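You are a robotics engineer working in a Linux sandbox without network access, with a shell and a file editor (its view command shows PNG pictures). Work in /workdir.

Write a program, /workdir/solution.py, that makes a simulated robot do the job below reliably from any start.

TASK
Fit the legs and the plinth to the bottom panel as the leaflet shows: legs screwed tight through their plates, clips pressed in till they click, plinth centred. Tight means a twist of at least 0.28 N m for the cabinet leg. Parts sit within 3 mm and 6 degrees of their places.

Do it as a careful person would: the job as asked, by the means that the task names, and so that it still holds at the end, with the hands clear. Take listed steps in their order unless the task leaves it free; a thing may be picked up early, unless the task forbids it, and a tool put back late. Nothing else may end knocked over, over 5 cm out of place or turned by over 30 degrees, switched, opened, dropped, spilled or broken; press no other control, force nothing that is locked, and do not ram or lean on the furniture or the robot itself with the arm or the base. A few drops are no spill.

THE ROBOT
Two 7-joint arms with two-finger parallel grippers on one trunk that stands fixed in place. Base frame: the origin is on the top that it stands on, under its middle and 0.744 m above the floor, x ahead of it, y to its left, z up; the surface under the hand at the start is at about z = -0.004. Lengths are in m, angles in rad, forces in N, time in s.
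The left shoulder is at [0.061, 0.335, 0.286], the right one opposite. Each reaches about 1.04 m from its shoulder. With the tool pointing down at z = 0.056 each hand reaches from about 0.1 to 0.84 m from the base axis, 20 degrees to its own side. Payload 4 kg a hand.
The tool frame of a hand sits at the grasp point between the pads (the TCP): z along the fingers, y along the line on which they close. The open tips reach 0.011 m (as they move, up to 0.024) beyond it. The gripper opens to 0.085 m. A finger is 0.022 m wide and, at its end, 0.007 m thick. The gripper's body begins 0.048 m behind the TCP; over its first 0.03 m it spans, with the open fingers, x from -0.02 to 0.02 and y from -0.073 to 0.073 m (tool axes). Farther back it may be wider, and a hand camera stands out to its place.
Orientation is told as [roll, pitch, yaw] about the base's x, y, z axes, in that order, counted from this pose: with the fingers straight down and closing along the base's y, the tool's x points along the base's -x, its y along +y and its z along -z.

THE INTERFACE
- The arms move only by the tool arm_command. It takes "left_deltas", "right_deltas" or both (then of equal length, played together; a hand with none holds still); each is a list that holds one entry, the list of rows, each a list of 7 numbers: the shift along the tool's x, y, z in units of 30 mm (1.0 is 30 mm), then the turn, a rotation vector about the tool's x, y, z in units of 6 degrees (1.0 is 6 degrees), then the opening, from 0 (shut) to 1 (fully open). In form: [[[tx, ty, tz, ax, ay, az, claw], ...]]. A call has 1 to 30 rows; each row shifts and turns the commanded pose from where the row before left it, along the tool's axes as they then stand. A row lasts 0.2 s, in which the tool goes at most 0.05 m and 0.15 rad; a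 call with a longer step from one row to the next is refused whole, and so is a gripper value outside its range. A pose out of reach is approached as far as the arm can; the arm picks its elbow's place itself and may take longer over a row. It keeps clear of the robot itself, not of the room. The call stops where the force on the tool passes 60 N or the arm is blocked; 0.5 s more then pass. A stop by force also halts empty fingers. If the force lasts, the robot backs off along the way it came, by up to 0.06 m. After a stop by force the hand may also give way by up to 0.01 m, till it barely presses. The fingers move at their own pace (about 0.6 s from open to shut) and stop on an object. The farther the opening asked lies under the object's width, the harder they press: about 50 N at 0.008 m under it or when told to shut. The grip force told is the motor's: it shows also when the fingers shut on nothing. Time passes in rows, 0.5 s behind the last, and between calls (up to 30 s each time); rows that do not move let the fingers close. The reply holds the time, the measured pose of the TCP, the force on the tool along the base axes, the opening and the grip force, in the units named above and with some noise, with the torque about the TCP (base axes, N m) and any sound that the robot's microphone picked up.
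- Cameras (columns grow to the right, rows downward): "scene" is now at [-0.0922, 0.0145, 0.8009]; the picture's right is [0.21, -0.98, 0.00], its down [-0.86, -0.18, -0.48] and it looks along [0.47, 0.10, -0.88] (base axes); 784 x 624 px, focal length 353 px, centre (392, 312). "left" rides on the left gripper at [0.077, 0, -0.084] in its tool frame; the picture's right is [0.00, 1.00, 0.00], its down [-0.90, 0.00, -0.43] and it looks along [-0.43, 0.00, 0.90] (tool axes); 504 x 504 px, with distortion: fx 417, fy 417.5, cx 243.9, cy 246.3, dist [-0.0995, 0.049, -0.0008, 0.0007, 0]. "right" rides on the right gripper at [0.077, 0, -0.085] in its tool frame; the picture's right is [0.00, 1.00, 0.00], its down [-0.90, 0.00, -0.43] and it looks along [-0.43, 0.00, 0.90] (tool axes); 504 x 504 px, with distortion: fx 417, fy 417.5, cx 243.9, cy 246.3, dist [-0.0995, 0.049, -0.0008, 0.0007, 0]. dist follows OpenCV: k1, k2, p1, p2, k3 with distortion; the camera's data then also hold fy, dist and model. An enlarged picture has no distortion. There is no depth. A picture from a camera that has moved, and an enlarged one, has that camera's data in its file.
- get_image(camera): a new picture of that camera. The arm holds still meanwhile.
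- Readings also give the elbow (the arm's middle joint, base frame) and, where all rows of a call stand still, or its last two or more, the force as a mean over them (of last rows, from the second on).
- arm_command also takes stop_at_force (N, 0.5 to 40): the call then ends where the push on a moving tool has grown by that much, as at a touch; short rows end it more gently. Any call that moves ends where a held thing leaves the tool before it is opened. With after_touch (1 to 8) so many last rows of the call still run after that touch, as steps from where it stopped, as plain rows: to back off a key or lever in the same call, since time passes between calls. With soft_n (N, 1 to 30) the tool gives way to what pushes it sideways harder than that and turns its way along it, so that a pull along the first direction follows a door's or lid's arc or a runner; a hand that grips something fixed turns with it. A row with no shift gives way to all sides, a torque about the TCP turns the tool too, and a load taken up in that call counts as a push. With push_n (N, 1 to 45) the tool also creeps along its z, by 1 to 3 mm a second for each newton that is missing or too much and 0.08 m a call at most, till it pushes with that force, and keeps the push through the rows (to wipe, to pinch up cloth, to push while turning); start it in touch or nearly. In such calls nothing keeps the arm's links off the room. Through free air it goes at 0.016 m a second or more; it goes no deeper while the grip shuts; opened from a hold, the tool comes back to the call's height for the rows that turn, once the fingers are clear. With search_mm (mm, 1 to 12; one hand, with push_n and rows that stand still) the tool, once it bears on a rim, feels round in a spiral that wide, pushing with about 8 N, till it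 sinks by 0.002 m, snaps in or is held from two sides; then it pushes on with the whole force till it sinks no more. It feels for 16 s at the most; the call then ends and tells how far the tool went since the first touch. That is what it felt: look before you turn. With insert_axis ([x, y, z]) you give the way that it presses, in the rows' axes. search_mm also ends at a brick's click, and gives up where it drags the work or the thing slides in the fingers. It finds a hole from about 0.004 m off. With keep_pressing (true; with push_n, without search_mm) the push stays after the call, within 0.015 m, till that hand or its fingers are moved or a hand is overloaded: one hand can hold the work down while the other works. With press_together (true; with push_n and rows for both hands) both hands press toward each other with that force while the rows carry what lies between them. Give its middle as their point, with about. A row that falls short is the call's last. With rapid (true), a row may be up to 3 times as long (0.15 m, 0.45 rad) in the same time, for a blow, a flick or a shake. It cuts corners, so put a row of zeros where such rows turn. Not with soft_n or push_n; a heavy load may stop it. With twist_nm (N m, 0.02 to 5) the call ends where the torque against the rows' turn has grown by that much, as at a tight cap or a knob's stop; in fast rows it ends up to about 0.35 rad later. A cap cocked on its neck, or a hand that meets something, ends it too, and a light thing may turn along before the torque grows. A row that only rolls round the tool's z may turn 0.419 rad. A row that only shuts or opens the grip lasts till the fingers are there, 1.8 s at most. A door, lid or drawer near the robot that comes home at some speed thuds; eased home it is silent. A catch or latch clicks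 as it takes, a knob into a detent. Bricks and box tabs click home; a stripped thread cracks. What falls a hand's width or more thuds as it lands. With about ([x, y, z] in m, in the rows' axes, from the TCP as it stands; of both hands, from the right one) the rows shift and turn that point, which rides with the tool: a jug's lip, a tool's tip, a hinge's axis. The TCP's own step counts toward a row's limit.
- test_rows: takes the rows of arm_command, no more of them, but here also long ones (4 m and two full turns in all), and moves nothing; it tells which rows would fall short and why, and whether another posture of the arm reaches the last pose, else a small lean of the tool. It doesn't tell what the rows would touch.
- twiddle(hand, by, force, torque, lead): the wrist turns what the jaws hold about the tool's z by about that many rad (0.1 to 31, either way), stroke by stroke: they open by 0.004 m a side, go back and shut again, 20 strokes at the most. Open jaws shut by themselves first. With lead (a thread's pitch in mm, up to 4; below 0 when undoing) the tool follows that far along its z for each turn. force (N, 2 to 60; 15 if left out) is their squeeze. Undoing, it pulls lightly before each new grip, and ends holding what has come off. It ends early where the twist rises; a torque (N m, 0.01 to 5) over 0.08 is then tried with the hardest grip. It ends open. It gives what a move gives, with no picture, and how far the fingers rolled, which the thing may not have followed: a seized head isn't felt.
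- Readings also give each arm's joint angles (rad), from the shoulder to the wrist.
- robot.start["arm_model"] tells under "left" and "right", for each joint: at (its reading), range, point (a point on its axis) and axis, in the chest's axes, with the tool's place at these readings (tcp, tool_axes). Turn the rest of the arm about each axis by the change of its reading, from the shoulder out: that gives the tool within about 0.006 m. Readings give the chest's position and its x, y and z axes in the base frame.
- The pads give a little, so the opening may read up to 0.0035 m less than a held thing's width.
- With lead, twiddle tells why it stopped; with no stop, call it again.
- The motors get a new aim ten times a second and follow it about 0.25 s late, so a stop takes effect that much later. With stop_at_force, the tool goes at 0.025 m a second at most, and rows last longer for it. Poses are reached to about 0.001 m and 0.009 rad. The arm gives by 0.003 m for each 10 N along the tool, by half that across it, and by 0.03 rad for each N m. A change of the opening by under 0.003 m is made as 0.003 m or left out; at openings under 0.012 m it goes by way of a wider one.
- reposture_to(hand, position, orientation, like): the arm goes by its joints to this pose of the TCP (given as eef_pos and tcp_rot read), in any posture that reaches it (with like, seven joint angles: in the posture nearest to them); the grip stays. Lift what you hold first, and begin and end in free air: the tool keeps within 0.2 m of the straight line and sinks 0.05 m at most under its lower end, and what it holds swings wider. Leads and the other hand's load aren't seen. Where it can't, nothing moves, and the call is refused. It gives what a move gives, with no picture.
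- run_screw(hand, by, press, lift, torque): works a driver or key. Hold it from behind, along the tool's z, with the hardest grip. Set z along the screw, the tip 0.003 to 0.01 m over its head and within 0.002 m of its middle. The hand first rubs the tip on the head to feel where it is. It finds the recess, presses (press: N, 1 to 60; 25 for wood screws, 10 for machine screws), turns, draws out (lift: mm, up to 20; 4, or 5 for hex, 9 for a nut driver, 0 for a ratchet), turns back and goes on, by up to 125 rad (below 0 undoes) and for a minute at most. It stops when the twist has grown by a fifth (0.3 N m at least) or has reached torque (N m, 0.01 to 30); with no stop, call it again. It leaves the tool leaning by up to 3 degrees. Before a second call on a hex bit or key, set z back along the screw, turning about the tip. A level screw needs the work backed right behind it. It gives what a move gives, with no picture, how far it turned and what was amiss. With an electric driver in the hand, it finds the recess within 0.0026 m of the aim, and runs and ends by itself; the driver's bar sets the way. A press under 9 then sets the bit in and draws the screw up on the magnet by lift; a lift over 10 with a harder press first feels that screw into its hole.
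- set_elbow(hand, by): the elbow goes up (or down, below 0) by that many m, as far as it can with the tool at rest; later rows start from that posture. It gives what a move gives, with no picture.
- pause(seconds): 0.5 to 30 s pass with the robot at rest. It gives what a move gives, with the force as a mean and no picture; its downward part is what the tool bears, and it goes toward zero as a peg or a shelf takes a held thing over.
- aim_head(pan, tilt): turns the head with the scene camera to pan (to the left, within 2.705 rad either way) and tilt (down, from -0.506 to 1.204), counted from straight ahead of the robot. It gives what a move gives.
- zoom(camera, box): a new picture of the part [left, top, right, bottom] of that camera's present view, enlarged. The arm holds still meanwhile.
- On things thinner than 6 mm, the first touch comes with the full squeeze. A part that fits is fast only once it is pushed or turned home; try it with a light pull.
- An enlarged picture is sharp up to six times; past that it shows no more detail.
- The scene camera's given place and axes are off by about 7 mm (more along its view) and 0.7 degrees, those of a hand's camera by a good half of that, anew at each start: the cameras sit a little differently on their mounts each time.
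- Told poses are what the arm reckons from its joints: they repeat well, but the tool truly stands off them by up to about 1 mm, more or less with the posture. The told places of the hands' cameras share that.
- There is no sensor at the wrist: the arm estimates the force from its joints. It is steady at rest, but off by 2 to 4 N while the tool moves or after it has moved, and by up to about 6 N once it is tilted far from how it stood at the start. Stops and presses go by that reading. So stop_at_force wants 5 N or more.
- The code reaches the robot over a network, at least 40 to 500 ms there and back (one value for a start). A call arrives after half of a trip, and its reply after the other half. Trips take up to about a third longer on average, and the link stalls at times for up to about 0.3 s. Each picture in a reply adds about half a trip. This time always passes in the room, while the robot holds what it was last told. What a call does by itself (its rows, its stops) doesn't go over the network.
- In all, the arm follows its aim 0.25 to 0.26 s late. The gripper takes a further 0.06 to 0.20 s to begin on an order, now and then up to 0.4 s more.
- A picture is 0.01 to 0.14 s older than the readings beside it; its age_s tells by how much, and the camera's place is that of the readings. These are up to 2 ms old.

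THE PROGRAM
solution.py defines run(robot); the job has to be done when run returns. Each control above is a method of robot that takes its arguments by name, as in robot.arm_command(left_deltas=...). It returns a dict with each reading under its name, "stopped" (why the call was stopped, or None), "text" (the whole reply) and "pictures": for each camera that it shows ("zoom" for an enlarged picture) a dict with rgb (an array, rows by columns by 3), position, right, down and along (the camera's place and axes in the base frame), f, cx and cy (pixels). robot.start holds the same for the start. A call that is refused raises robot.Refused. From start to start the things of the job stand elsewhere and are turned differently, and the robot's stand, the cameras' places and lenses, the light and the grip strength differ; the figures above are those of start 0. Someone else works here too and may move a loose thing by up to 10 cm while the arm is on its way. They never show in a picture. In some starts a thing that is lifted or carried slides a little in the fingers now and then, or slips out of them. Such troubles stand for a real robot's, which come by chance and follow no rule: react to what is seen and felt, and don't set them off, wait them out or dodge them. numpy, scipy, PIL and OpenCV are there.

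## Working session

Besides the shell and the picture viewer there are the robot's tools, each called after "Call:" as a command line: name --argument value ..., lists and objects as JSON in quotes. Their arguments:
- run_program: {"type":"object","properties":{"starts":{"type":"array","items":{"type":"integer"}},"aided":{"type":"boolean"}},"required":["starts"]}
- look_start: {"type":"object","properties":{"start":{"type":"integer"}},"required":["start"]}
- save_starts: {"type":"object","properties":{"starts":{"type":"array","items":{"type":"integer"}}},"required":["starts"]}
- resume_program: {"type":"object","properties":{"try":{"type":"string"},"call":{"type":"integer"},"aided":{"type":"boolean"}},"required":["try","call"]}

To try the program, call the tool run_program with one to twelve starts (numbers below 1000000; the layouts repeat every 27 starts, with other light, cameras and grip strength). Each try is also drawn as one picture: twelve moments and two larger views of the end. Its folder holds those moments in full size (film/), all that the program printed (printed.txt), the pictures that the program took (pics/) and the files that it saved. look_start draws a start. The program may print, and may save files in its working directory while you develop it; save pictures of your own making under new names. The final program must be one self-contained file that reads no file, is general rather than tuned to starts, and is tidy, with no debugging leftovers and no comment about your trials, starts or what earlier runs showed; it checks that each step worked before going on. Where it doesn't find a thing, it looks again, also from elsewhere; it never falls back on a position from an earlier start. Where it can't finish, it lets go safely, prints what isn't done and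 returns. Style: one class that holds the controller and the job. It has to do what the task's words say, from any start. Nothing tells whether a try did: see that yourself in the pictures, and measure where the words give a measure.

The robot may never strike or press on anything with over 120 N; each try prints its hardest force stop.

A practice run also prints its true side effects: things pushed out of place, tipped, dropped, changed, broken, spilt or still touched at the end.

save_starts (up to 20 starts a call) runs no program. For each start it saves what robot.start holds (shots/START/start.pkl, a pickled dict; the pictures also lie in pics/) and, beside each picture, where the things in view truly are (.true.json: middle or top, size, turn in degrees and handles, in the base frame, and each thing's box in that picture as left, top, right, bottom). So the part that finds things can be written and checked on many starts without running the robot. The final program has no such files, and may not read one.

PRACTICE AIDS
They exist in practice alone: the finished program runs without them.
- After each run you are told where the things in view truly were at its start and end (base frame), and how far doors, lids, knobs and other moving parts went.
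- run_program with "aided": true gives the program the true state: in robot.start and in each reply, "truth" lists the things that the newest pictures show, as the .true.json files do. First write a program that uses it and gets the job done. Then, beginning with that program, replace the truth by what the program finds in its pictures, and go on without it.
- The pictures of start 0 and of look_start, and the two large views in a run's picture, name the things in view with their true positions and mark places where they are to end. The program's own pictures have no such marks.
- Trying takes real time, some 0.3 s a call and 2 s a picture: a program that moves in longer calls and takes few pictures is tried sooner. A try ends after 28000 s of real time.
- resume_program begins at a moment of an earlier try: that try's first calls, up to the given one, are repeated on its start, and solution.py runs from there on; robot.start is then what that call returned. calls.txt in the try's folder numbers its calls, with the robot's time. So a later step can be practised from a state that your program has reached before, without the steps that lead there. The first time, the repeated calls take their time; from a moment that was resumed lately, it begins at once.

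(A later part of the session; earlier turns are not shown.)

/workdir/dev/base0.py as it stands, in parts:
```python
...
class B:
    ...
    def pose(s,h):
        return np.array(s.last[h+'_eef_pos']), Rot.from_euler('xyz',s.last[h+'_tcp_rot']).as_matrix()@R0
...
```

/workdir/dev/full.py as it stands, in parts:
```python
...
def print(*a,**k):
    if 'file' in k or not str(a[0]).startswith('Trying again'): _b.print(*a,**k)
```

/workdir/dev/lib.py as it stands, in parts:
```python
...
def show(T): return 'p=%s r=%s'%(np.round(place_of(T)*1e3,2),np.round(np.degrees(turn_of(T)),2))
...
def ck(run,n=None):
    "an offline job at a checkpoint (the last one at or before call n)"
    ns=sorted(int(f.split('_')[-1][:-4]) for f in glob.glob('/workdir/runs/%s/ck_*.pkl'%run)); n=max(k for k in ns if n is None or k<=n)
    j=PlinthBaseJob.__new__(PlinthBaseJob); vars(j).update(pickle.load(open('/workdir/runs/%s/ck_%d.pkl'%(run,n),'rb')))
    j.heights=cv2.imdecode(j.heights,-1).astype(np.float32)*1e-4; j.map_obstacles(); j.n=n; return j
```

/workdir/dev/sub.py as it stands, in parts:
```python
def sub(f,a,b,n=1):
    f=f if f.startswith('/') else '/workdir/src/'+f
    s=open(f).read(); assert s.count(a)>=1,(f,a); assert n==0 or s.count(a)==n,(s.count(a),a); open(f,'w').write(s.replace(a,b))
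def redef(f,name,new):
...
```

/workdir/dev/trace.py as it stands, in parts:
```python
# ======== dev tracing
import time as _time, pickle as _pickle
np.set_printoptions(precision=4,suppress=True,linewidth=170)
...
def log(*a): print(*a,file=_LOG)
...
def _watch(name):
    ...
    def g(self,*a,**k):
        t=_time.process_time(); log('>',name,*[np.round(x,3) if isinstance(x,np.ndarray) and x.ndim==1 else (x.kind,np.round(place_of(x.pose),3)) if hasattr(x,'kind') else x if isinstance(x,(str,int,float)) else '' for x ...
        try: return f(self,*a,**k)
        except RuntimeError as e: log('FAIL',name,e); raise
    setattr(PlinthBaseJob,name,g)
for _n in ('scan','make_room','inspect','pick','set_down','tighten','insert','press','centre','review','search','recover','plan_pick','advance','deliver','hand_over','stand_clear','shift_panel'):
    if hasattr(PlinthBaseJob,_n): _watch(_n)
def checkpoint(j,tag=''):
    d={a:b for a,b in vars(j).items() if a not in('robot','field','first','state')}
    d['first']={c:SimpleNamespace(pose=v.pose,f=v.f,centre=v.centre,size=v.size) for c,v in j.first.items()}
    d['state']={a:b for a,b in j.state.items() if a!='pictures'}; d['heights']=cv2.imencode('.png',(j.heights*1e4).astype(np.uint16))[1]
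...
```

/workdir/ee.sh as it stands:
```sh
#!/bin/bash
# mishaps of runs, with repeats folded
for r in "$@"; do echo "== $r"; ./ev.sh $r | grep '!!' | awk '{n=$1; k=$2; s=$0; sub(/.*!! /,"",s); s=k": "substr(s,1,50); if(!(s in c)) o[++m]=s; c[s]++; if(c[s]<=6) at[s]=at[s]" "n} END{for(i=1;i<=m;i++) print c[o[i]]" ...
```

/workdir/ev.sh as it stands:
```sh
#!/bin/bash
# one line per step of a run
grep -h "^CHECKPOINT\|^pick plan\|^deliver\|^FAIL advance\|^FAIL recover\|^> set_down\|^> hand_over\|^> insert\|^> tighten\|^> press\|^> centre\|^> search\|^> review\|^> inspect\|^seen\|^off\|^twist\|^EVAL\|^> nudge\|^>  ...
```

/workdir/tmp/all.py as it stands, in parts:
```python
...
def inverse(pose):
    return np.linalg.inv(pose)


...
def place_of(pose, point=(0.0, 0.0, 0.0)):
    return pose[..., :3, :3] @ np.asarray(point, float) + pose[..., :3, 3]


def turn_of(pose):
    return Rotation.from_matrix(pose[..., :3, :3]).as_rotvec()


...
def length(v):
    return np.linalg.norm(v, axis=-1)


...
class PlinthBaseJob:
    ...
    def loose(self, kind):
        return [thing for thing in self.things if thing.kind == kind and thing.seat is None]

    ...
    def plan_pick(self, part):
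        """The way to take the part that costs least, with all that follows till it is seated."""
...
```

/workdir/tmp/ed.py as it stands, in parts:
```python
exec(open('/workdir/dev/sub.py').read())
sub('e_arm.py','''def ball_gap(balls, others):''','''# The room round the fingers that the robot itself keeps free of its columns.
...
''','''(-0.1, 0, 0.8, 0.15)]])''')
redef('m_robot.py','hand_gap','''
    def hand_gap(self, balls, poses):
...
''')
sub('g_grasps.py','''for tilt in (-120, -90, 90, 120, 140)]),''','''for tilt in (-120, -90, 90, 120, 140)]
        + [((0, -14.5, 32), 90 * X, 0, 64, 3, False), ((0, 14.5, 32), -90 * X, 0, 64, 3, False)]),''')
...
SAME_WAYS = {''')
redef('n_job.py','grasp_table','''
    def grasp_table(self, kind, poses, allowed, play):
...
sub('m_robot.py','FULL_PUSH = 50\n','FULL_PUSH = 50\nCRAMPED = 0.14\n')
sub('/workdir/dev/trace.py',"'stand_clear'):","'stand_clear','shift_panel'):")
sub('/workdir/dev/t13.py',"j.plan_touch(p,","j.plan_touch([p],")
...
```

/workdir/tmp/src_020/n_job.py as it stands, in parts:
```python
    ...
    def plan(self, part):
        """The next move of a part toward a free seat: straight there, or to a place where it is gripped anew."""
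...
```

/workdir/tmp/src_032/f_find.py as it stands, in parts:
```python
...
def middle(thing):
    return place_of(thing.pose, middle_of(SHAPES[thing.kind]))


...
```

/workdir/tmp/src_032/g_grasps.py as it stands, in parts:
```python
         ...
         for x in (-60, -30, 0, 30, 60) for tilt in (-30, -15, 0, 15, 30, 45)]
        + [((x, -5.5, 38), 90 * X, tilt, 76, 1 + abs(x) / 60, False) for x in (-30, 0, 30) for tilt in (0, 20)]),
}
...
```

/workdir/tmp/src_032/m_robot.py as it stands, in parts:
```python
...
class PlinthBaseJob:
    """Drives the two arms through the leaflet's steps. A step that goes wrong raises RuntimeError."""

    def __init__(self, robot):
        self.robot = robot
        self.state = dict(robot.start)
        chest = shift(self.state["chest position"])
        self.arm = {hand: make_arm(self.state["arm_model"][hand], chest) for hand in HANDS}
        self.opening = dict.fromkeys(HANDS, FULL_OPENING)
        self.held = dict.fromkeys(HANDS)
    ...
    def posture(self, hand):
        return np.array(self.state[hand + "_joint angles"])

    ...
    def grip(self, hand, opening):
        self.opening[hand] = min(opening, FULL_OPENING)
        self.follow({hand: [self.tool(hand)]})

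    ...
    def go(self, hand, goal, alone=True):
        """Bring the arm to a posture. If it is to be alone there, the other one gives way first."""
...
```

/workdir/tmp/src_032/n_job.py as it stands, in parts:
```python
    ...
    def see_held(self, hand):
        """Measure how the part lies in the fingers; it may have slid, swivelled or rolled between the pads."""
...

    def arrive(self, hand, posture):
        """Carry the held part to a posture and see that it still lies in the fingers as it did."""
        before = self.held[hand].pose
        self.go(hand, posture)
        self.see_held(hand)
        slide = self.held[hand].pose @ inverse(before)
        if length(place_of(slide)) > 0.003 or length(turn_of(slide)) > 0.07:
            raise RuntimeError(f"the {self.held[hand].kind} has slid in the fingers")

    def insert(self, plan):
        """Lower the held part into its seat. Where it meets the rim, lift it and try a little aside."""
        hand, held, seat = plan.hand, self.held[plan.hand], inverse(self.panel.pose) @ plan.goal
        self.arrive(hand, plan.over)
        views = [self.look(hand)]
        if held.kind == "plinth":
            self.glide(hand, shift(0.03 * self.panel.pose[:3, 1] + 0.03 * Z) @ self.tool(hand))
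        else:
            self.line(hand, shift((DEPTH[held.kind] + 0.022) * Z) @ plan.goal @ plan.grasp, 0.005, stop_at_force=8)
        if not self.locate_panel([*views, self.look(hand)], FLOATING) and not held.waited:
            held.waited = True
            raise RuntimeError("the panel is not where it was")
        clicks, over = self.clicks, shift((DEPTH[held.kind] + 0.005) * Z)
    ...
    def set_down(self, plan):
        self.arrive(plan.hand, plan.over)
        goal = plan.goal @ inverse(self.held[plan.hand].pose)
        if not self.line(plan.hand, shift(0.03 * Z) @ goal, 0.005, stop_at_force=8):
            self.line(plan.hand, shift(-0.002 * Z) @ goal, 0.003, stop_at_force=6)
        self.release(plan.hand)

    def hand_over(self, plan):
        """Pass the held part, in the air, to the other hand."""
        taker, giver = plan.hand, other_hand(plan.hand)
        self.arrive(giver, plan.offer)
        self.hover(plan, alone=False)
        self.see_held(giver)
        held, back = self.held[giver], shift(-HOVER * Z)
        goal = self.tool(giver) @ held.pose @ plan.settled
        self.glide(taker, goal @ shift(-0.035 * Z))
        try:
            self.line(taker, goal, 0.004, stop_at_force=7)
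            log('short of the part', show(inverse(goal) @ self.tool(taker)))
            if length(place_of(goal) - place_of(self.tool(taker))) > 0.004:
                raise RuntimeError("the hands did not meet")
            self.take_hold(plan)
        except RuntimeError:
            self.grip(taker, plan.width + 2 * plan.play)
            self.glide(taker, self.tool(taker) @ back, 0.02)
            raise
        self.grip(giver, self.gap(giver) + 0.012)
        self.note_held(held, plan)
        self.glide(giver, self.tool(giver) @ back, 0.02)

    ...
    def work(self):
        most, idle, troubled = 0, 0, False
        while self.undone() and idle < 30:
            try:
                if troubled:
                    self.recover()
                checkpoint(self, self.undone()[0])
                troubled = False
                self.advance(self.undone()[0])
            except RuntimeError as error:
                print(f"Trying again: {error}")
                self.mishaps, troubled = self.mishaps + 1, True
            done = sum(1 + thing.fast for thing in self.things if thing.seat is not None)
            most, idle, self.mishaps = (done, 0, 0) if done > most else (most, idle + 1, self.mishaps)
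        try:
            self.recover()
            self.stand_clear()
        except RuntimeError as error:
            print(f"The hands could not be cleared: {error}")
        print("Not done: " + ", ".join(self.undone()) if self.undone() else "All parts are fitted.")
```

```bash
cd /workdir && cat > /tmp/e.py <<'EOF'
exec(open('dev/sub.py').read())
redef('n_job.py','arrive','''
    def arrive(self, hand, posture):
        """Carry the held part to a posture; returns whether it still lies in the fingers as it did."""
        before = self.held[hand].pose
        self.go(hand, posture)
        self.see_held(hand)
        slide = self.held[hand].pose @ inverse(before)
        return length(place_of(slide)) < 0.003 and length(turn_of(slide)) < 0.07
''')
sub('n_job.py','''        self.arrive(hand, plan.over)
''','''        if not self.arrive(hand, plan.over):
            return
''')
sub('n_job.py','''        self.arrive(plan.hand, plan.over)
''','''        if not self.arrive(plan.hand, plan.over):
            return
''')
sub('n_job.py','''        self.arrive(giver, plan.offer)
''','''        if not self.arrive(giver, plan.offer):
            return
''')
sub('n_job.py','''            except RuntimeError as error:
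                print(f"Trying''','''            except MISHAPS as error:
                print(f"Trying''')
sub('n_job.py','''        except RuntimeError as error:
            print(f"The hands''','''        except MISHAPS as error:
            print(f"The hands''')
sub('m_robot.py','''0.08])


class''','''0.08])
# A step that goes wrong raises RuntimeError; the others come from pictures that leave nothing to measure.
MISHAPS = (RuntimeError, ValueError, IndexError, cv2.error)


class''')
sub('m_robot.py','''through the leaflet's steps. A step that goes wrong raises RuntimeError."""''','''through the leaflet's steps: plates, legs, clips, plinth."""''')
sub('/workdir/dev/trace.py','''        except RuntimeError as e: log('FAIL',name,e); raise
    setattr''','''        except RuntimeError as e: log('FAIL',name,e); raise
        except Exception as e:
            import traceback
            log('FAIL',name,'BUG',repr(e))
            if name in('advance','recover','stand_clear'): log(traceback.format_exc()); _b.print('BUG',repr(e))
            raise
    setattr''')
sub('/workdir/dev/trace.py','import time as _time,','import builtins as _b, time as _time,')
EOF
python3 /tmp/e.py; cat > dev/drop.py <<'EOF'
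_swing=PlinthBaseJob.swing_to
def _dswing(self,hand,goal):
    h=self.held[hand]
    if h and h.kind=='plinth' and not getattr(self,'dropped',0):
        self.dropped=1; f=np.random.default_rng(int(abs(self.panel.pose[0,3])*1e6)).uniform(0.1,1)
        _swing(self,hand,self.posture(hand)*(1-f)+goal*f); log('DROP',f)
        self.grip(hand,0.016); self.grip(hand,0)
        raise RuntimeError('DROPPED')
    return _swing(self,hand,goal)
PlinthBaseJob.swing_to=_dswing
EOF
cat dev/res.py; ./build.sh dev/trace.py dev/drop.py dev/full.py; cp -r src tmp/src_033
```

```text
def run(robot):
    def _off(l):
        s=_pickle.load(open('/workdir/runs/%s/ck_%s.pkl'%tuple(l),'rb'))['state']
        return sum(np.abs(np.array(s[h+'_joint angles'])-robot.start[h+'_joint angles']).sum() for h in HANDS)
    run,n=min((l.split() for l in open('/workdir/tmp/resume.txt') if l.strip()),key=_off)
    j=restore(robot,run,int(n))
    for a,b in dict(mishaps=0,sprung=0,reviewed={'panel','plate','leg'},random=np.random.default_rng(0)).items(): vars(j).setdefault(a,b)
    for p in j.things+[h for h in j.held.values() if h]:
        for a,b in vars(make_thing(p.kind,p.pose)).items(): vars(p).setdefault(a,b)
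    _ck=checkpoint; _c=[0]; lim=int(open('/workdir/tmp/limit.txt').read())
    def ck2(j,tag=''):
        _ck(j,tag); _c[0]+=1
        if _c[0]>lim and tag!='end': raise KeyboardInterrupt
    globals()['checkpoint']=ck2
    try: j.work()
    except KeyboardInterrupt: print('limit')
    pass; checkpoint(j,'end'); evaluate(j)
```

Call:
run_program --starts '[79,64,65,67,69,70,72]' --aided true

```text
start 79: the program ran to its end; ended at 1643 s after 881 calls; force stops 0; side effects: none; picture: runs/033_start79/film.png
truly, at the start (base frame, m): bottom panel middle [0.374, 0.17, 0.005], turned -100.0 degrees; leg plate middle [0.573, 0.493, 0.013], turned -23.0 degrees; leg plate middle [0.203, 0.397, 0.011], turned 56.0 degrees; leg plate middle [0.613, 0.572, 0.011], turned 175.0 degrees; leg plate middle [0.355, 0.634, 0.011], turned -119.0 degrees; plinth board middle [0.521, 0.079, 0.041], turned -99.0 degrees; cabinet leg middle [0.206, 0.2, 0.014], turned -137.0 degrees; cabinet leg middle [0.387, -0.194, 0.014], turned -96.0 degrees; cabinet leg middle [0.152, 0.049, 0.014], turned 176.0 degrees; cabinet leg middle [0.125, -0.199, 0.014], turned -103.0 degrees; plinth clip middle [0.605, 0.335, 0.006], turned 135.0 degrees; plinth clip middle [0.249, 0.522, 0.006], turned -86.0 degrees; plate holder middle [0.426, 0.45, 0.004], turned -99.0 degrees; plinth rest middle [0.521, 0.079, 0.01], turned -99.0 degrees; door buffer middle [0.5, 0.864, 0.017], turned -99.0 degrees; hinge holder middle [0.386, 0.883, 0.005], turned -99.0 degrees
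truly, at the end (base frame, m): bottom panel middle [0.384, 0.163, 0.005], turned -111.0 degrees; leg plate middle [0.388, 0.031, 0.019], turned -111.0 degrees; leg plate middle [0.381, 0.294, 0.019], turned 69.0 degrees; leg plate middle [0.294, 0.067, 0.019], turned -111.0 degrees; leg plate middle [0.475, 0.259, 0.019], turned 69.0 degrees; plinth board middle [0.302, 0.194, 0.055], turned -110.0 degrees; cabinet leg middle [0.471, 0.25, 0.049], turned -134.0 degrees; cabinet leg middle [0.391, 0.041, 0.049], turned -130.0 degrees; cabinet leg middle [0.377, 0.285, 0.049], turned -98.0 degrees; cabinet leg middle [0.298, 0.076, 0.049], turned -95.0 degrees; plinth clip middle [0.284, 0.147, 0.021], turned -110.0 degrees; plinth clip middle [0.32, 0.241, 0.021], turned -111.0 degrees; plinth rest middle [0.521, 0.079, 0.01], turned -99.0 degrees; plate holder middle [0.426, 0.45, 0.004], turned -99.0 degrees; leaflet middle [0.614, -0.158, 0.129], turned -99.0 degrees; leg holder middle [0.225, -0.134, 0.017], turned -117.0 degrees
All parts are fitted.
EVAL  plate xy1.1 z0 leg xy0.9 z0 clip xy0.9 z0 plinth xy0.6 z0

start 64: the program ran to its end; ended at 1551 s after 864 calls; force stops 0; side effects: none; picture: runs/033_start64/film.png
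truly, at the start (base frame, m): bottom panel middle [0.303, 0.019, -0.001], turned -76.0 degrees; leg plate middle [0.493, 0.365, 0.005], turned 131.0 degrees; leg plate middle [0.224, 0.502, 0.005], turned -18.0 degrees; leg plate middle [0.088, 0.22, 0.005], turned -52.0 degrees; plinth board middle [0.43, 0.133, 0.035], turned -76.0 degrees; cabinet leg middle [0.205, -0.114, 0.012], turned 48.0 degrees; cabinet leg middle [0.384, -0.421, 0.008], turned -4.0 degrees; cabinet leg middle [0.194, -0.259, 0.008], turned -158.0 degrees; cabinet leg middle [0.448, -0.144, 0.008], turned 96.0 degrees; plinth clip middle [0.394, 0.486, 0.001], turned 100.0 degrees; plinth clip middle [0.08, 0.049, 0.001], turned 91.0 degrees; leaflet middle [0.644, -0.184, 0.124], turned -79.0 degrees; plinth rest middle [0.43, 0.133, 0.004], turned -76.0 degrees; leg holder middle [0.357, -0.264, 0.011], turned 103.0 degrees; plate holder middle [0.239, 0.324, -0.002], turned -77.0 degrees
truly, at the end (base frame, m): bottom panel middle [0.305, 0.019, -0.001], turned -77.0 degrees; leg plate middle [0.326, 0.148, 0.013], turned 103.0 degrees; leg plate middle [0.282, -0.111, 0.013], turned -78.0 degrees; leg plate middle [0.228, 0.127, 0.013], turned 103.0 degrees; leg plate middle [0.38, -0.089, 0.013], turned -78.0 degrees; plinth board middle [0.219, -0.001, 0.049], turned -77.0 degrees; cabinet leg middle [0.231, 0.117, 0.043], turned -52.0 degrees; cabinet leg middle [0.28, -0.101, 0.043], turned 50.0 degrees; cabinet leg middle [0.329, 0.139, 0.043], turned 35.0 degrees; cabinet leg middle [0.378, -0.079, 0.043], turned 110.0 degrees; plinth clip middle [0.208, 0.048, 0.016], turned 102.0 degrees; plinth clip middle [0.23, -0.049, 0.016], turned 103.0 degrees; plinth rest middle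 [0.43, 0.133, 0.004], turned -76.0 degrees; leg holder middle [0.357, -0.264, 0.011], turned 103.0 degrees; plate holder middle [0.239, 0.324, -0.002], turned -77.0 degrees; leaflet middle [0.644, -0.184, 0.124], turned -79.0 degrees
All parts are fitted.
EVAL  plate xy1.7 z0 leg xy1.5 z0 clip xy0.7 z1 plinth xy0.3 z0

start 65: the program ran to its end; ended at 1619 s after 903 calls; force stops 0; side effects: none; picture: runs/033_start65/film.png
truly, at the start (base frame, m): bottom panel middle [0.325, 0.065, 0.005], turned -98.0 degrees; leg plate middle [0.634, 0.309, 0.011], turned -140.0 degrees; leg plate middle [0.233, 0.292, 0.014], turned 180.0 degrees; leg plate middle [0.39, 0.414, 0.017], turned -98.0 degrees; leg plate middle [0.372, 0.547, 0.011], turned 162.0 degrees; plinth board middle [0.471, -0.014, 0.041], turned -103.0 degrees; cabinet leg middle [0.386, -0.21, 0.014], turned -108.0 degrees; cabinet leg middle [0.128, -0.2, 0.014], turned 154.0 degrees; cabinet leg middle [0.235, -0.158, 0.014], turned 83.0 degrees; cabinet leg middle [0.41, -0.299, 0.014], turned 173.0 degrees; plinth clip middle [0.244, 0.436, 0.007], turned -103.0 degrees; plinth clip middle [0.157, 0.064, 0.007], turned 177.0 degrees; leaflet middle [0.583, -0.245, 0.13], turned -98.0 degrees; plinth rest middle [0.471, -0.014, 0.01], turned -103.0 degrees; leg holder middle [0.271, -0.257, 0.017], turned -93.0 degrees; plate holder middle [0.382, 0.359, 0.004], turned -98.0 degrees
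truly, at the end (base frame, m): bottom panel middle [0.326, 0.061, 0.005], turned -97.0 degrees; leg plate middle [0.262, -0.054, 0.019], turned -97.0 degrees; leg plate middle [0.391, 0.176, 0.019], turned 83.0 degrees; leg plate middle [0.361, -0.066, 0.019], turned -97.0 degrees; leg plate middle [0.292, 0.188, 0.019], turned 83.0 degrees; plinth board middle [0.239, 0.07, 0.055], turned -97.0 degrees; cabinet leg middle [0.39, 0.166, 0.049], turned -143.0 degrees; cabinet leg middle [0.29, 0.178, 0.049], turned 115.0 degrees; cabinet leg middle [0.263, -0.044, 0.049], turned 137.0 degrees; cabinet leg middle [0.362, -0.057, 0.049], turned 140.0 degrees; plinth clip middle [0.233, 0.022, 0.022], turned 83.0 degrees; plinth clip middle [0.245, 0.121, 0.022], turned 83.0 degrees; plinth rest middle [0.47, -0.014, 0.01], turned -103.0 degrees; plate holder middle [0.382, 0.359, 0.004], turned -98.0 degrees; leg holder middle [0.271, -0.257, 0.017], turned -93.0 degrees; leaflet middle [0.583, -0.245, 0.13], turned -98.0 degrees
All parts are fitted.
EVAL  plate xy0.9 z0 leg xy0.7 z0 clip xy0.4 z1 plinth xy1.8 z0

start 67: the program ran to its end; ended at 1550 s after 838 calls; force stops 0; side effects: none; picture: runs/033_start67/film.png
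truly, at the start (base frame, m): bottom panel middle [0.327, 0.1, 0.004], turned -101.0 degrees; leg plate middle [0.261, 0.529, 0.01], turned -111.0 degrees; leg plate middle [0.648, 0.398, 0.01], turned 104.0 degrees; leg plate middle [0.213, 0.424, 0.01], turned -94.0 degrees; leg plate middle [0.564, 0.365, 0.01], turned 80.0 degrees; plinth board middle [0.482, 0.096, 0.04], turned -105.0 degrees; cabinet leg middle [0.103, -0.067, 0.012], turned -153.0 degrees; cabinet leg middle [0.381, -0.217, 0.012], turned 132.0 degrees; cabinet leg middle [0.326, -0.112, 0.012], turned -122.0 degrees; cabinet leg middle [0.041, -0.187, 0.012], turned -154.0 degrees; plinth clip middle [0.185, 0.219, 0.005], turned -128.0 degrees; plinth clip middle [0.567, 0.179, 0.005], turned 49.0 degrees; plinth rest middle [0.482, 0.096, 0.009], turned -105.0 degrees; plate holder middle [0.4, 0.391, 0.003], turned -101.0 degrees; leg holder middle [0.269, -0.194, 0.016], turned -101.0 degrees; leaflet middle [0.546, -0.256, 0.128], turned -101.0 degrees
truly, at the end (base frame, m): bottom panel middle [0.324, 0.102, 0.004], turned -104.0 degrees; leg plate middle [0.245, -0.005, 0.017], turned -104.0 degrees; leg plate middle [0.305, 0.231, 0.017], turned 76.0 degrees; leg plate middle [0.343, -0.029, 0.017], turned -104.0 degrees; leg plate middle [0.402, 0.208, 0.017], turned 76.0 degrees; plinth board middle [0.238, 0.124, 0.054], turned 76.0 degrees; cabinet leg middle [0.248, 0.005, 0.047], turned -106.0 degrees; cabinet leg middle [0.345, -0.019, 0.047], turned -169.0 degrees; cabinet leg middle [0.302, 0.222, 0.047], turned -111.0 degrees; cabinet leg middle [0.399, 0.198, 0.047], turned 177.0 degrees; plinth clip middle [0.226, 0.074, 0.02], turned 76.0 degrees; plinth clip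 middle [0.25, 0.171, 0.02], turned 76.0 degrees; plinth rest middle [0.482, 0.096, 0.009], turned -105.0 degrees; leaflet middle [0.546, -0.256, 0.128], turned -101.0 degrees; leg holder middle [0.269, -0.194, 0.016], turned -101.0 degrees; plate holder middle [0.4, 0.391, 0.003], turned -101.0 degrees
All parts are fitted.
EVAL  plate xy1.6 z1 leg xy1.0 z1 clip xy1.1 z0 plinth xy0.9 z0

start 69: the program ran to its end; ended at 1940 s after 910 calls; force stops 0; side effects: none; picture: runs/033_start69/film.png
truly, at the start (base frame, m): bottom panel middle [0.275, 0.092, 0.002], turned -85.0 degrees; leg plate middle [0.527, 0.436, 0.008], turned 17.0 degrees; leg plate middle [0.406, 0.407, 0.008], turned -137.0 degrees; leg plate middle [0.553, 0.238, 0.008], turned 89.0 degrees; leg plate middle [0.085, 0.056, 0.008], turned -173.0 degrees; plinth board middle [0.421, 0.143, 0.038], turned -85.0 degrees; cabinet leg middle [0.315, -0.363, 0.011], turned -73.0 degrees; cabinet leg middle [0.054, -0.144, 0.011], turned 160.0 degrees; cabinet leg middle [0.402, -0.066, 0.015], turned 166.0 degrees; cabinet leg middle [0.372, -0.108, 0.011], turned -22.0 degrees; plinth clip middle [0.08, 0.538, 0.004], turned -13.0 degrees; leaflet middle [0.593, -0.154, 0.127], turned -85.0 degrees; plinth rest middle [0.421, 0.143, 0.007], turned -85.0 degrees; leg holder middle [0.298, -0.208, 0.014], turned -85.0 degrees; bush plate middle [0.324, -0.532, 0.0], turned -85.0 degrees; plate holder middle [0.266, 0.392, 0.001], turned -85.0 degrees
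truly, at the end (base frame, m): bottom panel middle [0.272, 0.091, 0.002], turned -88.0 degrees; leg plate middle [0.326, -0.029, 0.016], turned -88.0 degrees; leg plate middle [0.226, -0.033, 0.016], turned -88.0 degrees; leg plate middle [0.217, 0.211, 0.016], turned 92.0 degrees; leg plate middle [0.317, 0.215, 0.016], turned 92.0 degrees; plinth board middle [0.184, 0.087, 0.052], turned -88.0 degrees; cabinet leg middle [0.226, -0.023, 0.046], turned 51.0 degrees; cabinet leg middle [0.326, -0.019, 0.046], turned -157.0 degrees; cabinet leg middle [0.317, 0.205, 0.046], turned -158.0 degrees; cabinet leg middle [0.217, 0.201, 0.046], turned 5.0 degrees; plinth clip middle [0.186, 0.038, 0.019], turned 92.0 degrees; plinth clip middle [0.182, 0.138, 0.019], turned -88.0 degrees; plinth rest middle [0.421, 0.143, 0.007], turned -86.0 degrees; plate holder middle [0.266, 0.392, 0.001], turned -85.0 degrees; leg holder middle [0.298, -0.208, 0.014], turned -86.0 degrees
All parts are fitted.
EVAL  plate xy1.1 z0 leg xy1.1 z0 clip xy0.3 z1 plinth xy0.9 z0

start 70: the program ran to its end; ended at 1823 s after 927 calls; force stops 0; side effects: none; picture: runs/033_start70/film.png
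truly, at the start (base frame, m): bottom panel middle [0.293, -0.108, 0.007], turned -107.0 degrees; leg plate middle [0.513, 0.185, 0.013], turned -92.0 degrees; leg plate middle [0.247, 0.144, 0.013], turned -116.0 degrees; leg plate middle [0.388, 0.357, 0.013], turned -168.0 degrees; leg plate middle [0.377, 0.138, 0.019], turned -101.0 degrees; plinth board middle [0.445, -0.228, 0.043], turned -111.0 degrees; cabinet leg middle [0.303, -0.615, 0.016], turned -148.0 degrees; cabinet leg middle [0.03, -0.484, 0.016], turned 87.0 degrees; cabinet leg middle [0.354, -0.447, 0.016], turned 176.0 degrees; cabinet leg middle [0.275, -0.299, 0.019], turned -66.0 degrees; plinth clip middle [0.186, 0.212, 0.008], turned -6.0 degrees; plinth clip middle [0.256, 0.299, 0.008], turned 33.0 degrees; leaflet middle [0.554, -0.442, 0.131], turned -101.0 degrees; leg holder middle [0.239, -0.4, 0.074], turned 73.0 degrees; plate holder middle [0.383, 0.171, 0.006], turned -101.0 degrees; plinth rest middle [0.445, -0.228, 0.012], turned -111.0 degrees
truly, at the end (base frame, m): bottom panel middle [0.285, -0.111, 0.007], turned -114.0 degrees; leg plate middle [0.191, -0.202, 0.021], turned -114.0 degrees; leg plate middle [0.38, -0.021, 0.021], turned 66.0 degrees; leg plate middle [0.282, -0.243, 0.021], turned -114.0 degrees; leg plate middle [0.289, 0.021, 0.021], turned 66.0 degrees; plinth board middle [0.38, -0.248, 0.004], turned -114.0 degrees; cabinet leg middle [0.285, 0.011, 0.051], turned -115.0 degrees; cabinet leg middle [0.376, -0.029, 0.051], turned -157.0 degrees; cabinet leg middle [0.285, -0.234, 0.051], turned 125.0 degrees; cabinet leg middle [0.194, -0.193, 0.051], turned -162.0 degrees; plinth clip middle [0.184, -0.121, 0.023], turned 66.0 degrees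; plinth clip middle [0.225, -0.03, 0.023], turned -115.0 degrees; leg holder middle [0.239, -0.4, 0.074], turned 73.0 degrees; plinth rest middle [0.464, -0.242, 0.012], turned -124.0 degrees; leaflet middle [0.555, -0.443, 0.131], turned -101.0 degrees
Not done: plinth
EVAL  plate xy1.1 z0 leg xy0.7 z0 clip xy0.5 z0 plinth xy246.2 z53

start 72: the program ran to its end; ended at 1913 s after 992 calls; force stops 0; side effects: none; picture: runs/033_start72/film.png
truly, at the start (base frame, m): bottom panel middle [0.305, -0.15, 0.001], turned 87.0 degrees; leg plate middle [0.547, 0.121, 0.007], turned -23.0 degrees; leg plate middle [0.199, 0.12, 0.009], turned 72.0 degrees; leg plate middle [0.437, 0.317, 0.008], turned 136.0 degrees; leg plate middle [0.148, 0.24, 0.007], turned -166.0 degrees; plinth board middle [0.47, -0.071, 0.037], turned -93.0 degrees; cabinet leg middle [0.461, -0.285, 0.017], turned 174.0 degrees; cabinet leg middle [0.431, -0.382, 0.01], turned -142.0 degrees; cabinet leg middle [0.349, -0.557, 0.01], turned -84.0 degrees; cabinet leg middle [0.027, -0.183, 0.01], turned 86.0 degrees; plinth clip middle [0.404, 0.068, 0.003], turned 167.0 degrees; plinth clip middle [0.346, 0.367, 0.003], turned -108.0 degrees; plinth rest middle [0.47, -0.071, 0.006], turned -93.0 degrees; leg holder middle [0.29, -0.403, 0.068], turned 88.0 degrees; leaflet middle [0.59, -0.385, 0.126], turned -92.0 degrees; plate holder middle [0.328, 0.196, 0.0], turned -92.0 degrees
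truly, at the end (base frame, m): bottom panel middle [0.293, -0.14, 0.001], turned 85.0 degrees; leg plate middle [0.332, -0.266, 0.015], turned -95.0 degrees; leg plate middle [0.254, -0.015, 0.015], turned 86.0 degrees; leg plate middle [0.232, -0.257, 0.015], turned -95.0 degrees; leg plate middle [0.353, -0.024, 0.015], turned 86.0 degrees; plinth board middle [0.38, -0.148, 0.051], turned 85.0 degrees; cabinet leg middle [0.253, -0.024, 0.045], turned -12.0 degrees; cabinet leg middle [0.233, -0.247, 0.045], turned 91.0 degrees; cabinet leg middle [0.332, -0.256, 0.045], turned 10.0 degrees; cabinet leg middle [0.352, -0.033, 0.045], turned 142.0 degrees; plinth clip middle [0.385, -0.098, 0.018], turned -96.0 degrees; plinth clip middle [0.376, -0.198, 0.018], turned -96.0 degrees; plinth rest middle [0.47, -0.071, 0.006], turned -93.0 degrees; leg holder middle [0.29, -0.403, 0.068], turned 88.0 degrees; plate holder middle [0.328, 0.196, 0.0], turned -92.0 degrees; leaflet middle [0.59, -0.385, 0.126], turned -92.0 degrees
All parts are fitted.
EVAL  plate xy0.8 z0 leg xy1.1 z0 clip xy0.6 z1 plinth xy0.7 z0
```

```bash
cd /workdir; for s in 79 64 65 67 69 70 72; do echo "== $s"; ./ev.sh 033_start$s | grep -v "^[0-9]* \(plate\|leg\|clip\)" | cut -c1-110 | head -24; done; ./ee.sh 033_start{79,64,65,67,69,70,72} | grep -v "plinth:"
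```

```text
== 79
#0 plate
738 plinth @0.521,0.078 0.80/1.29 pick r 0.2/0.2 !! the plinth has been moved
750 plinth @0.521,0.078 0.78/1.30 pick r 1.3/1.9
765 plinth insert !! DROPPED
770 plinth @0.39,0.155 0.73/0.83 pick r 8.7/9.5
795 plinth insert !! the panel is not where it was
823 plinth insert
828 plinth insert (-3.5 0.5 -4.3)
849 plinth review
856 plinth centre
874 plinth review
881 plinth centre
881 end EVAL  plate xy1.1 z0 leg xy0.9 z0 clip xy0.9 z0 plinth xy0.6
== 64
#0 plate
783 plinth @0.432,0.131 0.74/1.32 pick l 0.1/0.1
799 plinth insert !! DROPPED
805 plinth @0.266,-0.035 0.83/1.06 pick l 2.2/8.6
822 plinth [inf 63 8] hand_over
834 plinth insert
840 plinth insert (0.1 0.8 -1.7)
857 plinth review
864 plinth centre
864 end EVAL  plate xy1.7 z0 leg xy1.5 z0 clip xy0.7 z1 plinth xy0.3
== 65
#0 plate
783 plinth @0.471,-0.013 0.74/1.33 pick r 0.1/0.1
798 plinth insert !! DROPPED
803 plinth @0.404,0.065 0.80/0.89 pick r 7.8/8.5 !! the fingers met something beside the plinth
819 plinth @0.363,0.015 0.71/0.85 pick l 8.9/10.4
839 plinth insert !! the panel is not where it was
854 plinth insert (-2.1 -1.3 -2.7)
874 plinth review
881 plinth centre
896 plinth review
903 plinth centre
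903 end EVAL  plate xy0.9 z0 leg xy0.7 z0 clip xy0.4 z1 plinth xy1.8
== 67
#0 plate
746 plinth @0.48,0.095 0.81/1.32 pick r 0.1/0.1
763 plinth insert !! DROPPED
769 plinth @0.348,0.159 0.84/1.22 pick r 1.2/1.7
784 plinth insert (-1.7 0.5 -0.9)
804 plinth review
812 plinth centre
830 plinth review
837 plinth centre
837 end EVAL  plate xy1.6 z1 leg xy1.0 z1 clip xy1.1 z0 plinth xy0.9
== 69
#0 plate
837 plinth @0.42,0.143 0.82/1.34 pick r 0.2/0.2
854 plinth insert !! DROPPED
860 plinth @0.396,0.146 0.77/1.31 pick r 0.8/1.8
878 plinth insert (-1.7 0.9 -1.8)
900 plinth review
907 plinth centre
907 end EVAL  plate xy1.1 z0 leg xy1.1 z0 clip xy0.3 z1 plinth xy0.9
== 70
#0 plate
716 plinth @0.442,-0.228 0.72/1.20 pick r 0.1/0.2
731 plinth insert !! DROPPED
738 plinth @0.439,-0.191 0.94/1.31 !! no way to take the plinth to a seat
745 plinth @0.412,-0.263 0.94/1.29 !! no way to take the plinth to a seat
755 plinth @0.345,-0.231 0.90/1.25 !! no way to take the plinth to a seat
761 plinth @0.346,-0.231 0.78/1.11 !! no way to take the plinth to a seat
767 plinth @0.347,-0.234 0.81/1.14 !! no way to take the plinth to a seat
773 plinth @0.415,-0.261 0.95/1.33 !! no way to take the plinth to a seat
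781 plinth @0.413,-0.262 0.76/1.12 !! no way to take the plinth to a seat
787 plinth @0.414,-0.262 0.90/1.25 !! no way to take the plinth to a seat
793 plinth @0.413,-0.264 0.96/1.32 !! no way to take the plinth to a seat
799 plinth @0.413,-0.263 0.96/1.32 !! no way to take the plinth to a seat
805 plinth @0.413,-0.263 0.73/1.06 !! no way to take the plinth to a seat
811 plinth @0.413,-0.262 0.91/1.27 !! no way to take the plinth to a seat
817 plinth @0.346,-0.232 0.95/1.32 !! no way to take the plinth to a seat
823 plinth @0.345,-0.232 0.86/1.22 !! no way to take the plinth to a seat
829 plinth @0.413,-0.262 0.97/1.33 !! no way to take the plinth to a seat
835 plinth @0.412,-0.263 0.87/1.23 !! no way to take the plinth to a seat
845 plinth @0.414,-0.262 0.97/1.34 !! no way to take the plinth to a seat
853 plinth @0.413,-0.263 0.94/1.32 !! no way to take the plinth to a seat
859 plinth @0.413,-0.263 0.91/1.27 !! no way to take the plinth to a seat
867 plinth @0.414,-0.262 0.95/1.31 !! no way to take the plinth to a seat
876 plinth @0.345,-0.232 0.95/1.31 !! no way to take the plinth to a seat
== 72
#0 plate
719 plinth @0.47,-0.07 0.90/1.67 pick r 0.1/0.1
734 plinth insert !! DROPPED
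740 plinth @0.398,-0.143 0.41/0.51 !! the plinth is not where it was
753 plinth search @0.568,-0.442 0.54/0.75 !! the plinth is not where it was
784 plinth search @0.376,-0.149 0.55/0.82 !! no way to take the plinth to a seat
798 plinth @0.501,-0.321 0.53/0.73 !! no way to take the plinth to a seat
804 plinth @0.494,-0.429 0.56/0.78 !! no way to take the plinth to a seat
811 plinth @0.491,-0.463 0.62/0.82 !! no way to take the plinth to a seat
817 plinth @0.492,-0.441 0.48/0.67 !! no way to take the plinth to a seat
823 plinth @0.497,-0.427 0.55/0.73 !! no way to take the plinth to a seat
829 plinth @0.493,-0.426 0.47/0.67 !! no way to take the plinth to a seat
835 plinth @0.492,-0.445 0.63/0.82 !! no way to take the plinth to a seat
841 plinth @0.492,-0.444 0.50/0.69 !! no way to take the plinth to a seat
848 plinth @0.495,-0.425 0.56/0.76 !! no way to take the plinth to a seat
855 plinth @0.491,-0.453 0.62/0.81 !! no way to take the plinth to a seat
861 plinth @0.492,-0.428 0.46/0.68 !! no way to take the plinth to a seat
868 plinth @0.493,-0.448 0.50/0.70 !! no way to take the plinth to a seat
874 plinth @0.57,-0.387 0.43/0.64 !! no way to take the plinth to a seat
881 plinth @0.5,-0.334 0.82/1.09 !! no way to take the plinth to a seat
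887 plinth @0.4,-0.16 0.59/0.81 !! no way to take the plinth to a seat
894 plinth @0.561,-0.323 0.42/0.64 !! no way to take the plinth to a seat
900 plinth @0.5,-0.321 0.56/0.83 pick l 9.4/12.3 !! the plinth has been moved
910 plinth @0.394,-0.16 0.43/0.67 pick r 1.8/4.2
== 033_start79
2x leg: no clear way for the right arm @ 245 248
== 033_start64
1x plate: stopped (right hand): the held thing left the tool @ 110
1x plate: stopped (left hand): the held thing left the tool; @ 193
1x plate: the plate has been moved @ 226
1x plate: the plate is not where it was @ 241
== 033_start65
1x plate: the fingers did not close on the part @ 121
1x plate: the plate has been moved @ 137
1x plate: the plate is not where it was @ 153
== 033_start67
== 033_start69
1x leg: the leg is not where it was @ 290
1x clip: stopped (right hand): the held thing left the tool @ 760
1x clip: the clip is not where it was @ 763
1x clip: reposture_to was refused: it found no way there; n @ 797
== 033_start70
== 033_start72
```

View /workdir/runs/033_start70/film.png

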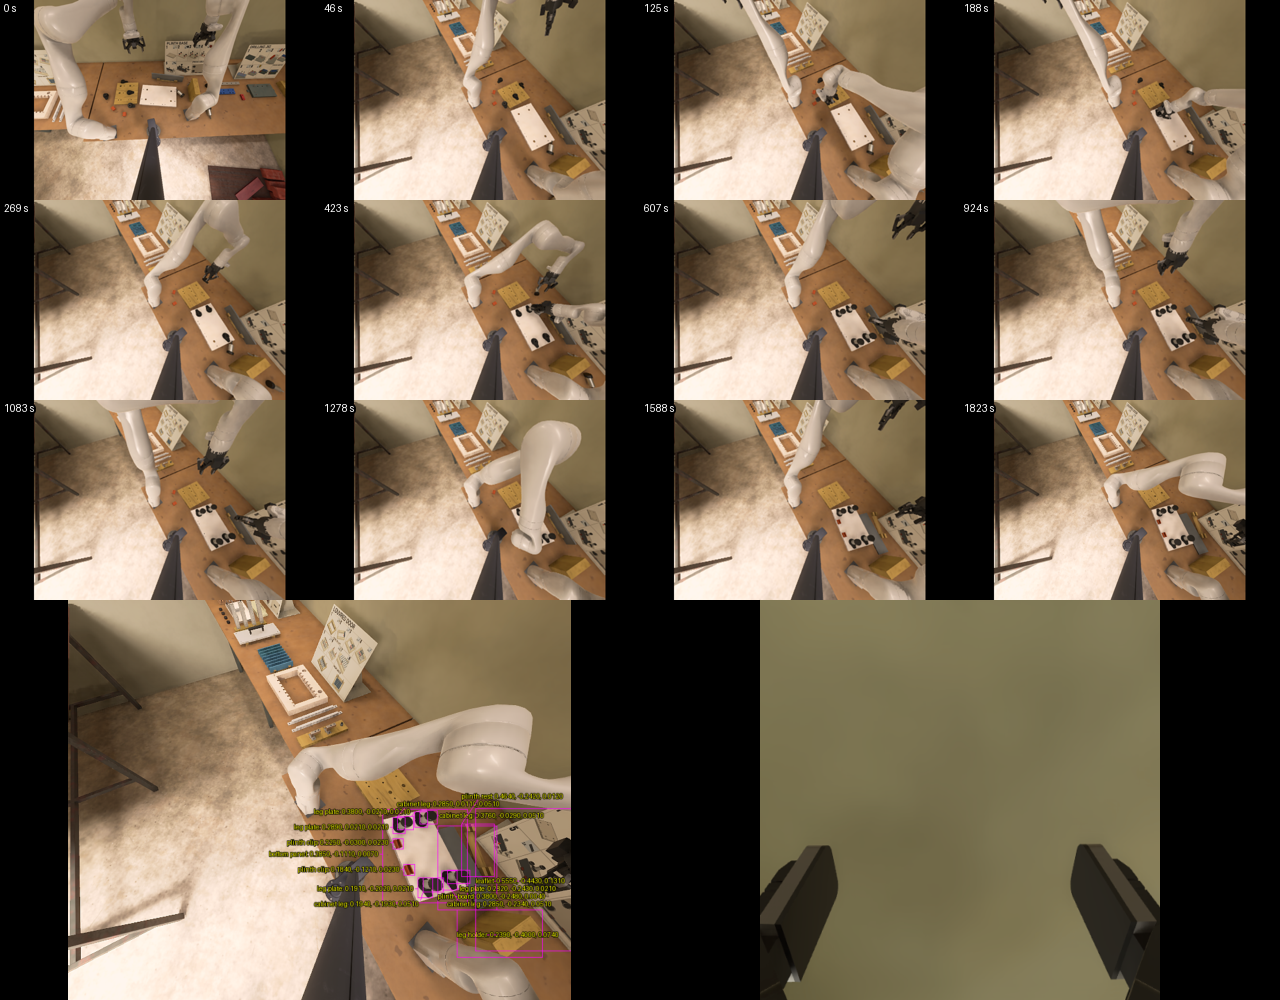

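```bash
cd /workdir && cat > /tmp/e.py <<'EOF'
exec(open('dev/sub.py').read())
sub('g_grasps.py','''False) for x in (-30, 0, 30) for tilt in (0, 20)]),''','''False) for x in range(-120, 121, 30) for tilt in (0, 20)]),''')
EOF
python3 /tmp/e.py; grep -n "def ck" -A6 dev/lib.py; grep -n "^FALLEN" -A2 src/f_find.py; grep -n '"plinth"\|"rest"' src/b_shapes.py; cat > dev/t61.py <<'EOF'
exec(open('dev/lib.py').read())
for n in (745,755,761):
    j=ck('033_start70',n); p=j.loose('plinth')[0]; print(show(p.pose),middle(p)); t=time.time()
    try: j.plan_pick(p)
    except RuntimeError as e: print(e)
    print(time.time()-t)
EOF
export OMP_NUM_THREADS=1; python3 dev/t61.py; awk '/^CHECKPOINT 740/,/^CHECKPOINT 753/' runs/033_start72/trace.txt | grep "view " | head -3;  awk '/^CHECKPOINT 738/,/^CHECKPOINT 745/' runs/033_start70/trace.txt | grep "view " | head -1; awk '/^CHECKPOINT 770/,/^CHECKPOINT 795/' runs/033_start79/trace.txt | grep "view " | head -1; awk '/^CHECKPOINT 803/,/^CHECKPOINT 819/' runs/033_start65/trace.txt | grep "view " | head -1; ./ev.sh 033_start72 | tail -8 | cut -c1-150
```

```text
104:def ck(run,n=None):
105-    "an offline job at a checkpoint (the last one at or before call n)"
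106-    ns=sorted(int(f.split('_')[-1][:-4]) for f in glob.glob('/workdir/runs/%s/ck_*.pkl'%run)); n=max(k for k in ns if n is None or k<=n)
107-    j=PlinthBaseJob.__new__(PlinthBaseJob); vars(j).update(pickle.load(open('/workdir/runs/%s/ck_%d.pkl'%(run,n),'rb')))
108-    j.heights=cv2.imdecode(j.heights,-1).astype(np.float32)*1e-4; j.map_obstacles(); j.n=n; return j
19:FALLEN = [(np.pi / 2, lift) for lift in (0, 0.02, 0.045, 0.07, 0.1)] + [(roll, 0) for roll in (-0.9, -0.5, 0.5, 0.9)]
20-
21-
94:    "plinth": make_shape([(block((-150, 150), (-5, 5), (0, 76)), PLAIN)], spacing=5),
95:    "rest": make_shape([(block((-100, 100), (-18, 18), (-6, 20)), WOOD)], spacing=5),
p=[ 412.41 -262.75    4.4 ] r=[ 55.37 -85.7  -86.73] [ 0.3777 -0.2474  0.005 ]
no way to take the plinth to a seat
0.2718393802642822
p=[ 344.92 -230.95    4.31] r=[79.06 51.21 51.76] [ 0.3797 -0.2463  0.0044]
no way to take the plinth to a seat
0.1430957317352295
p=[ 345.85 -230.65    4.29] r=[78.74 50.97 51.92] [ 0.3806 -0.246   0.0046]
no way to take the plinth to a seat
0.1396636962890625
   view 193 right scan pics/800_zoom.png
   view 194 right scan pics/802_zoom.png
   view 195 right scan pics/804_zoom.png
   view 189 right scan pics/797_zoom.png
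   view 197 left scan pics/835_zoom.png
   view 210 right scan pics/865_zoom.png
910 plinth @0.394,-0.16 0.43/0.67 pick r 1.8/4.2
930 plinth insert !! the panel is not where it was
960 plinth insert !! no clear way for the right arm
963 plinth insert !! no clear way for the right arm
965 plinth insert (1.7 -0.6 -1.2)
984 plinth review
992 plinth centre
992 end EVAL  plate xy0.8 z0 leg xy1.1 z0 clip xy0.6 z1 plinth xy0.7
```

```bash
cd /workdir && python3 dev/mont.py tmp/a.png 3 400 runs/033_start70/pics/797_zoom.png runs/033_start70/pics/$(awk '/^CHECKPOINT 745/,/^CHECKPOINT 755/' runs/033_start70/trace.txt | grep "view " | head -1 | sed 's/.*pics\///') runs/033_start72/pics/800_zoom.png runs/033_start72/pics/$(awk '/^CHECKPOINT 910/,/^CHECKPOINT 930/' runs/033_start72/trace.txt | grep "view " | head -1 | sed 's/.*pics\///') runs/033_start79/pics/835_zoom.png runs/033_start65/pics/865_zoom.png; cat src/e_arm.py | sed -n '/^def finger_reach/,$p' | head -60
```

```text
(no output)
```

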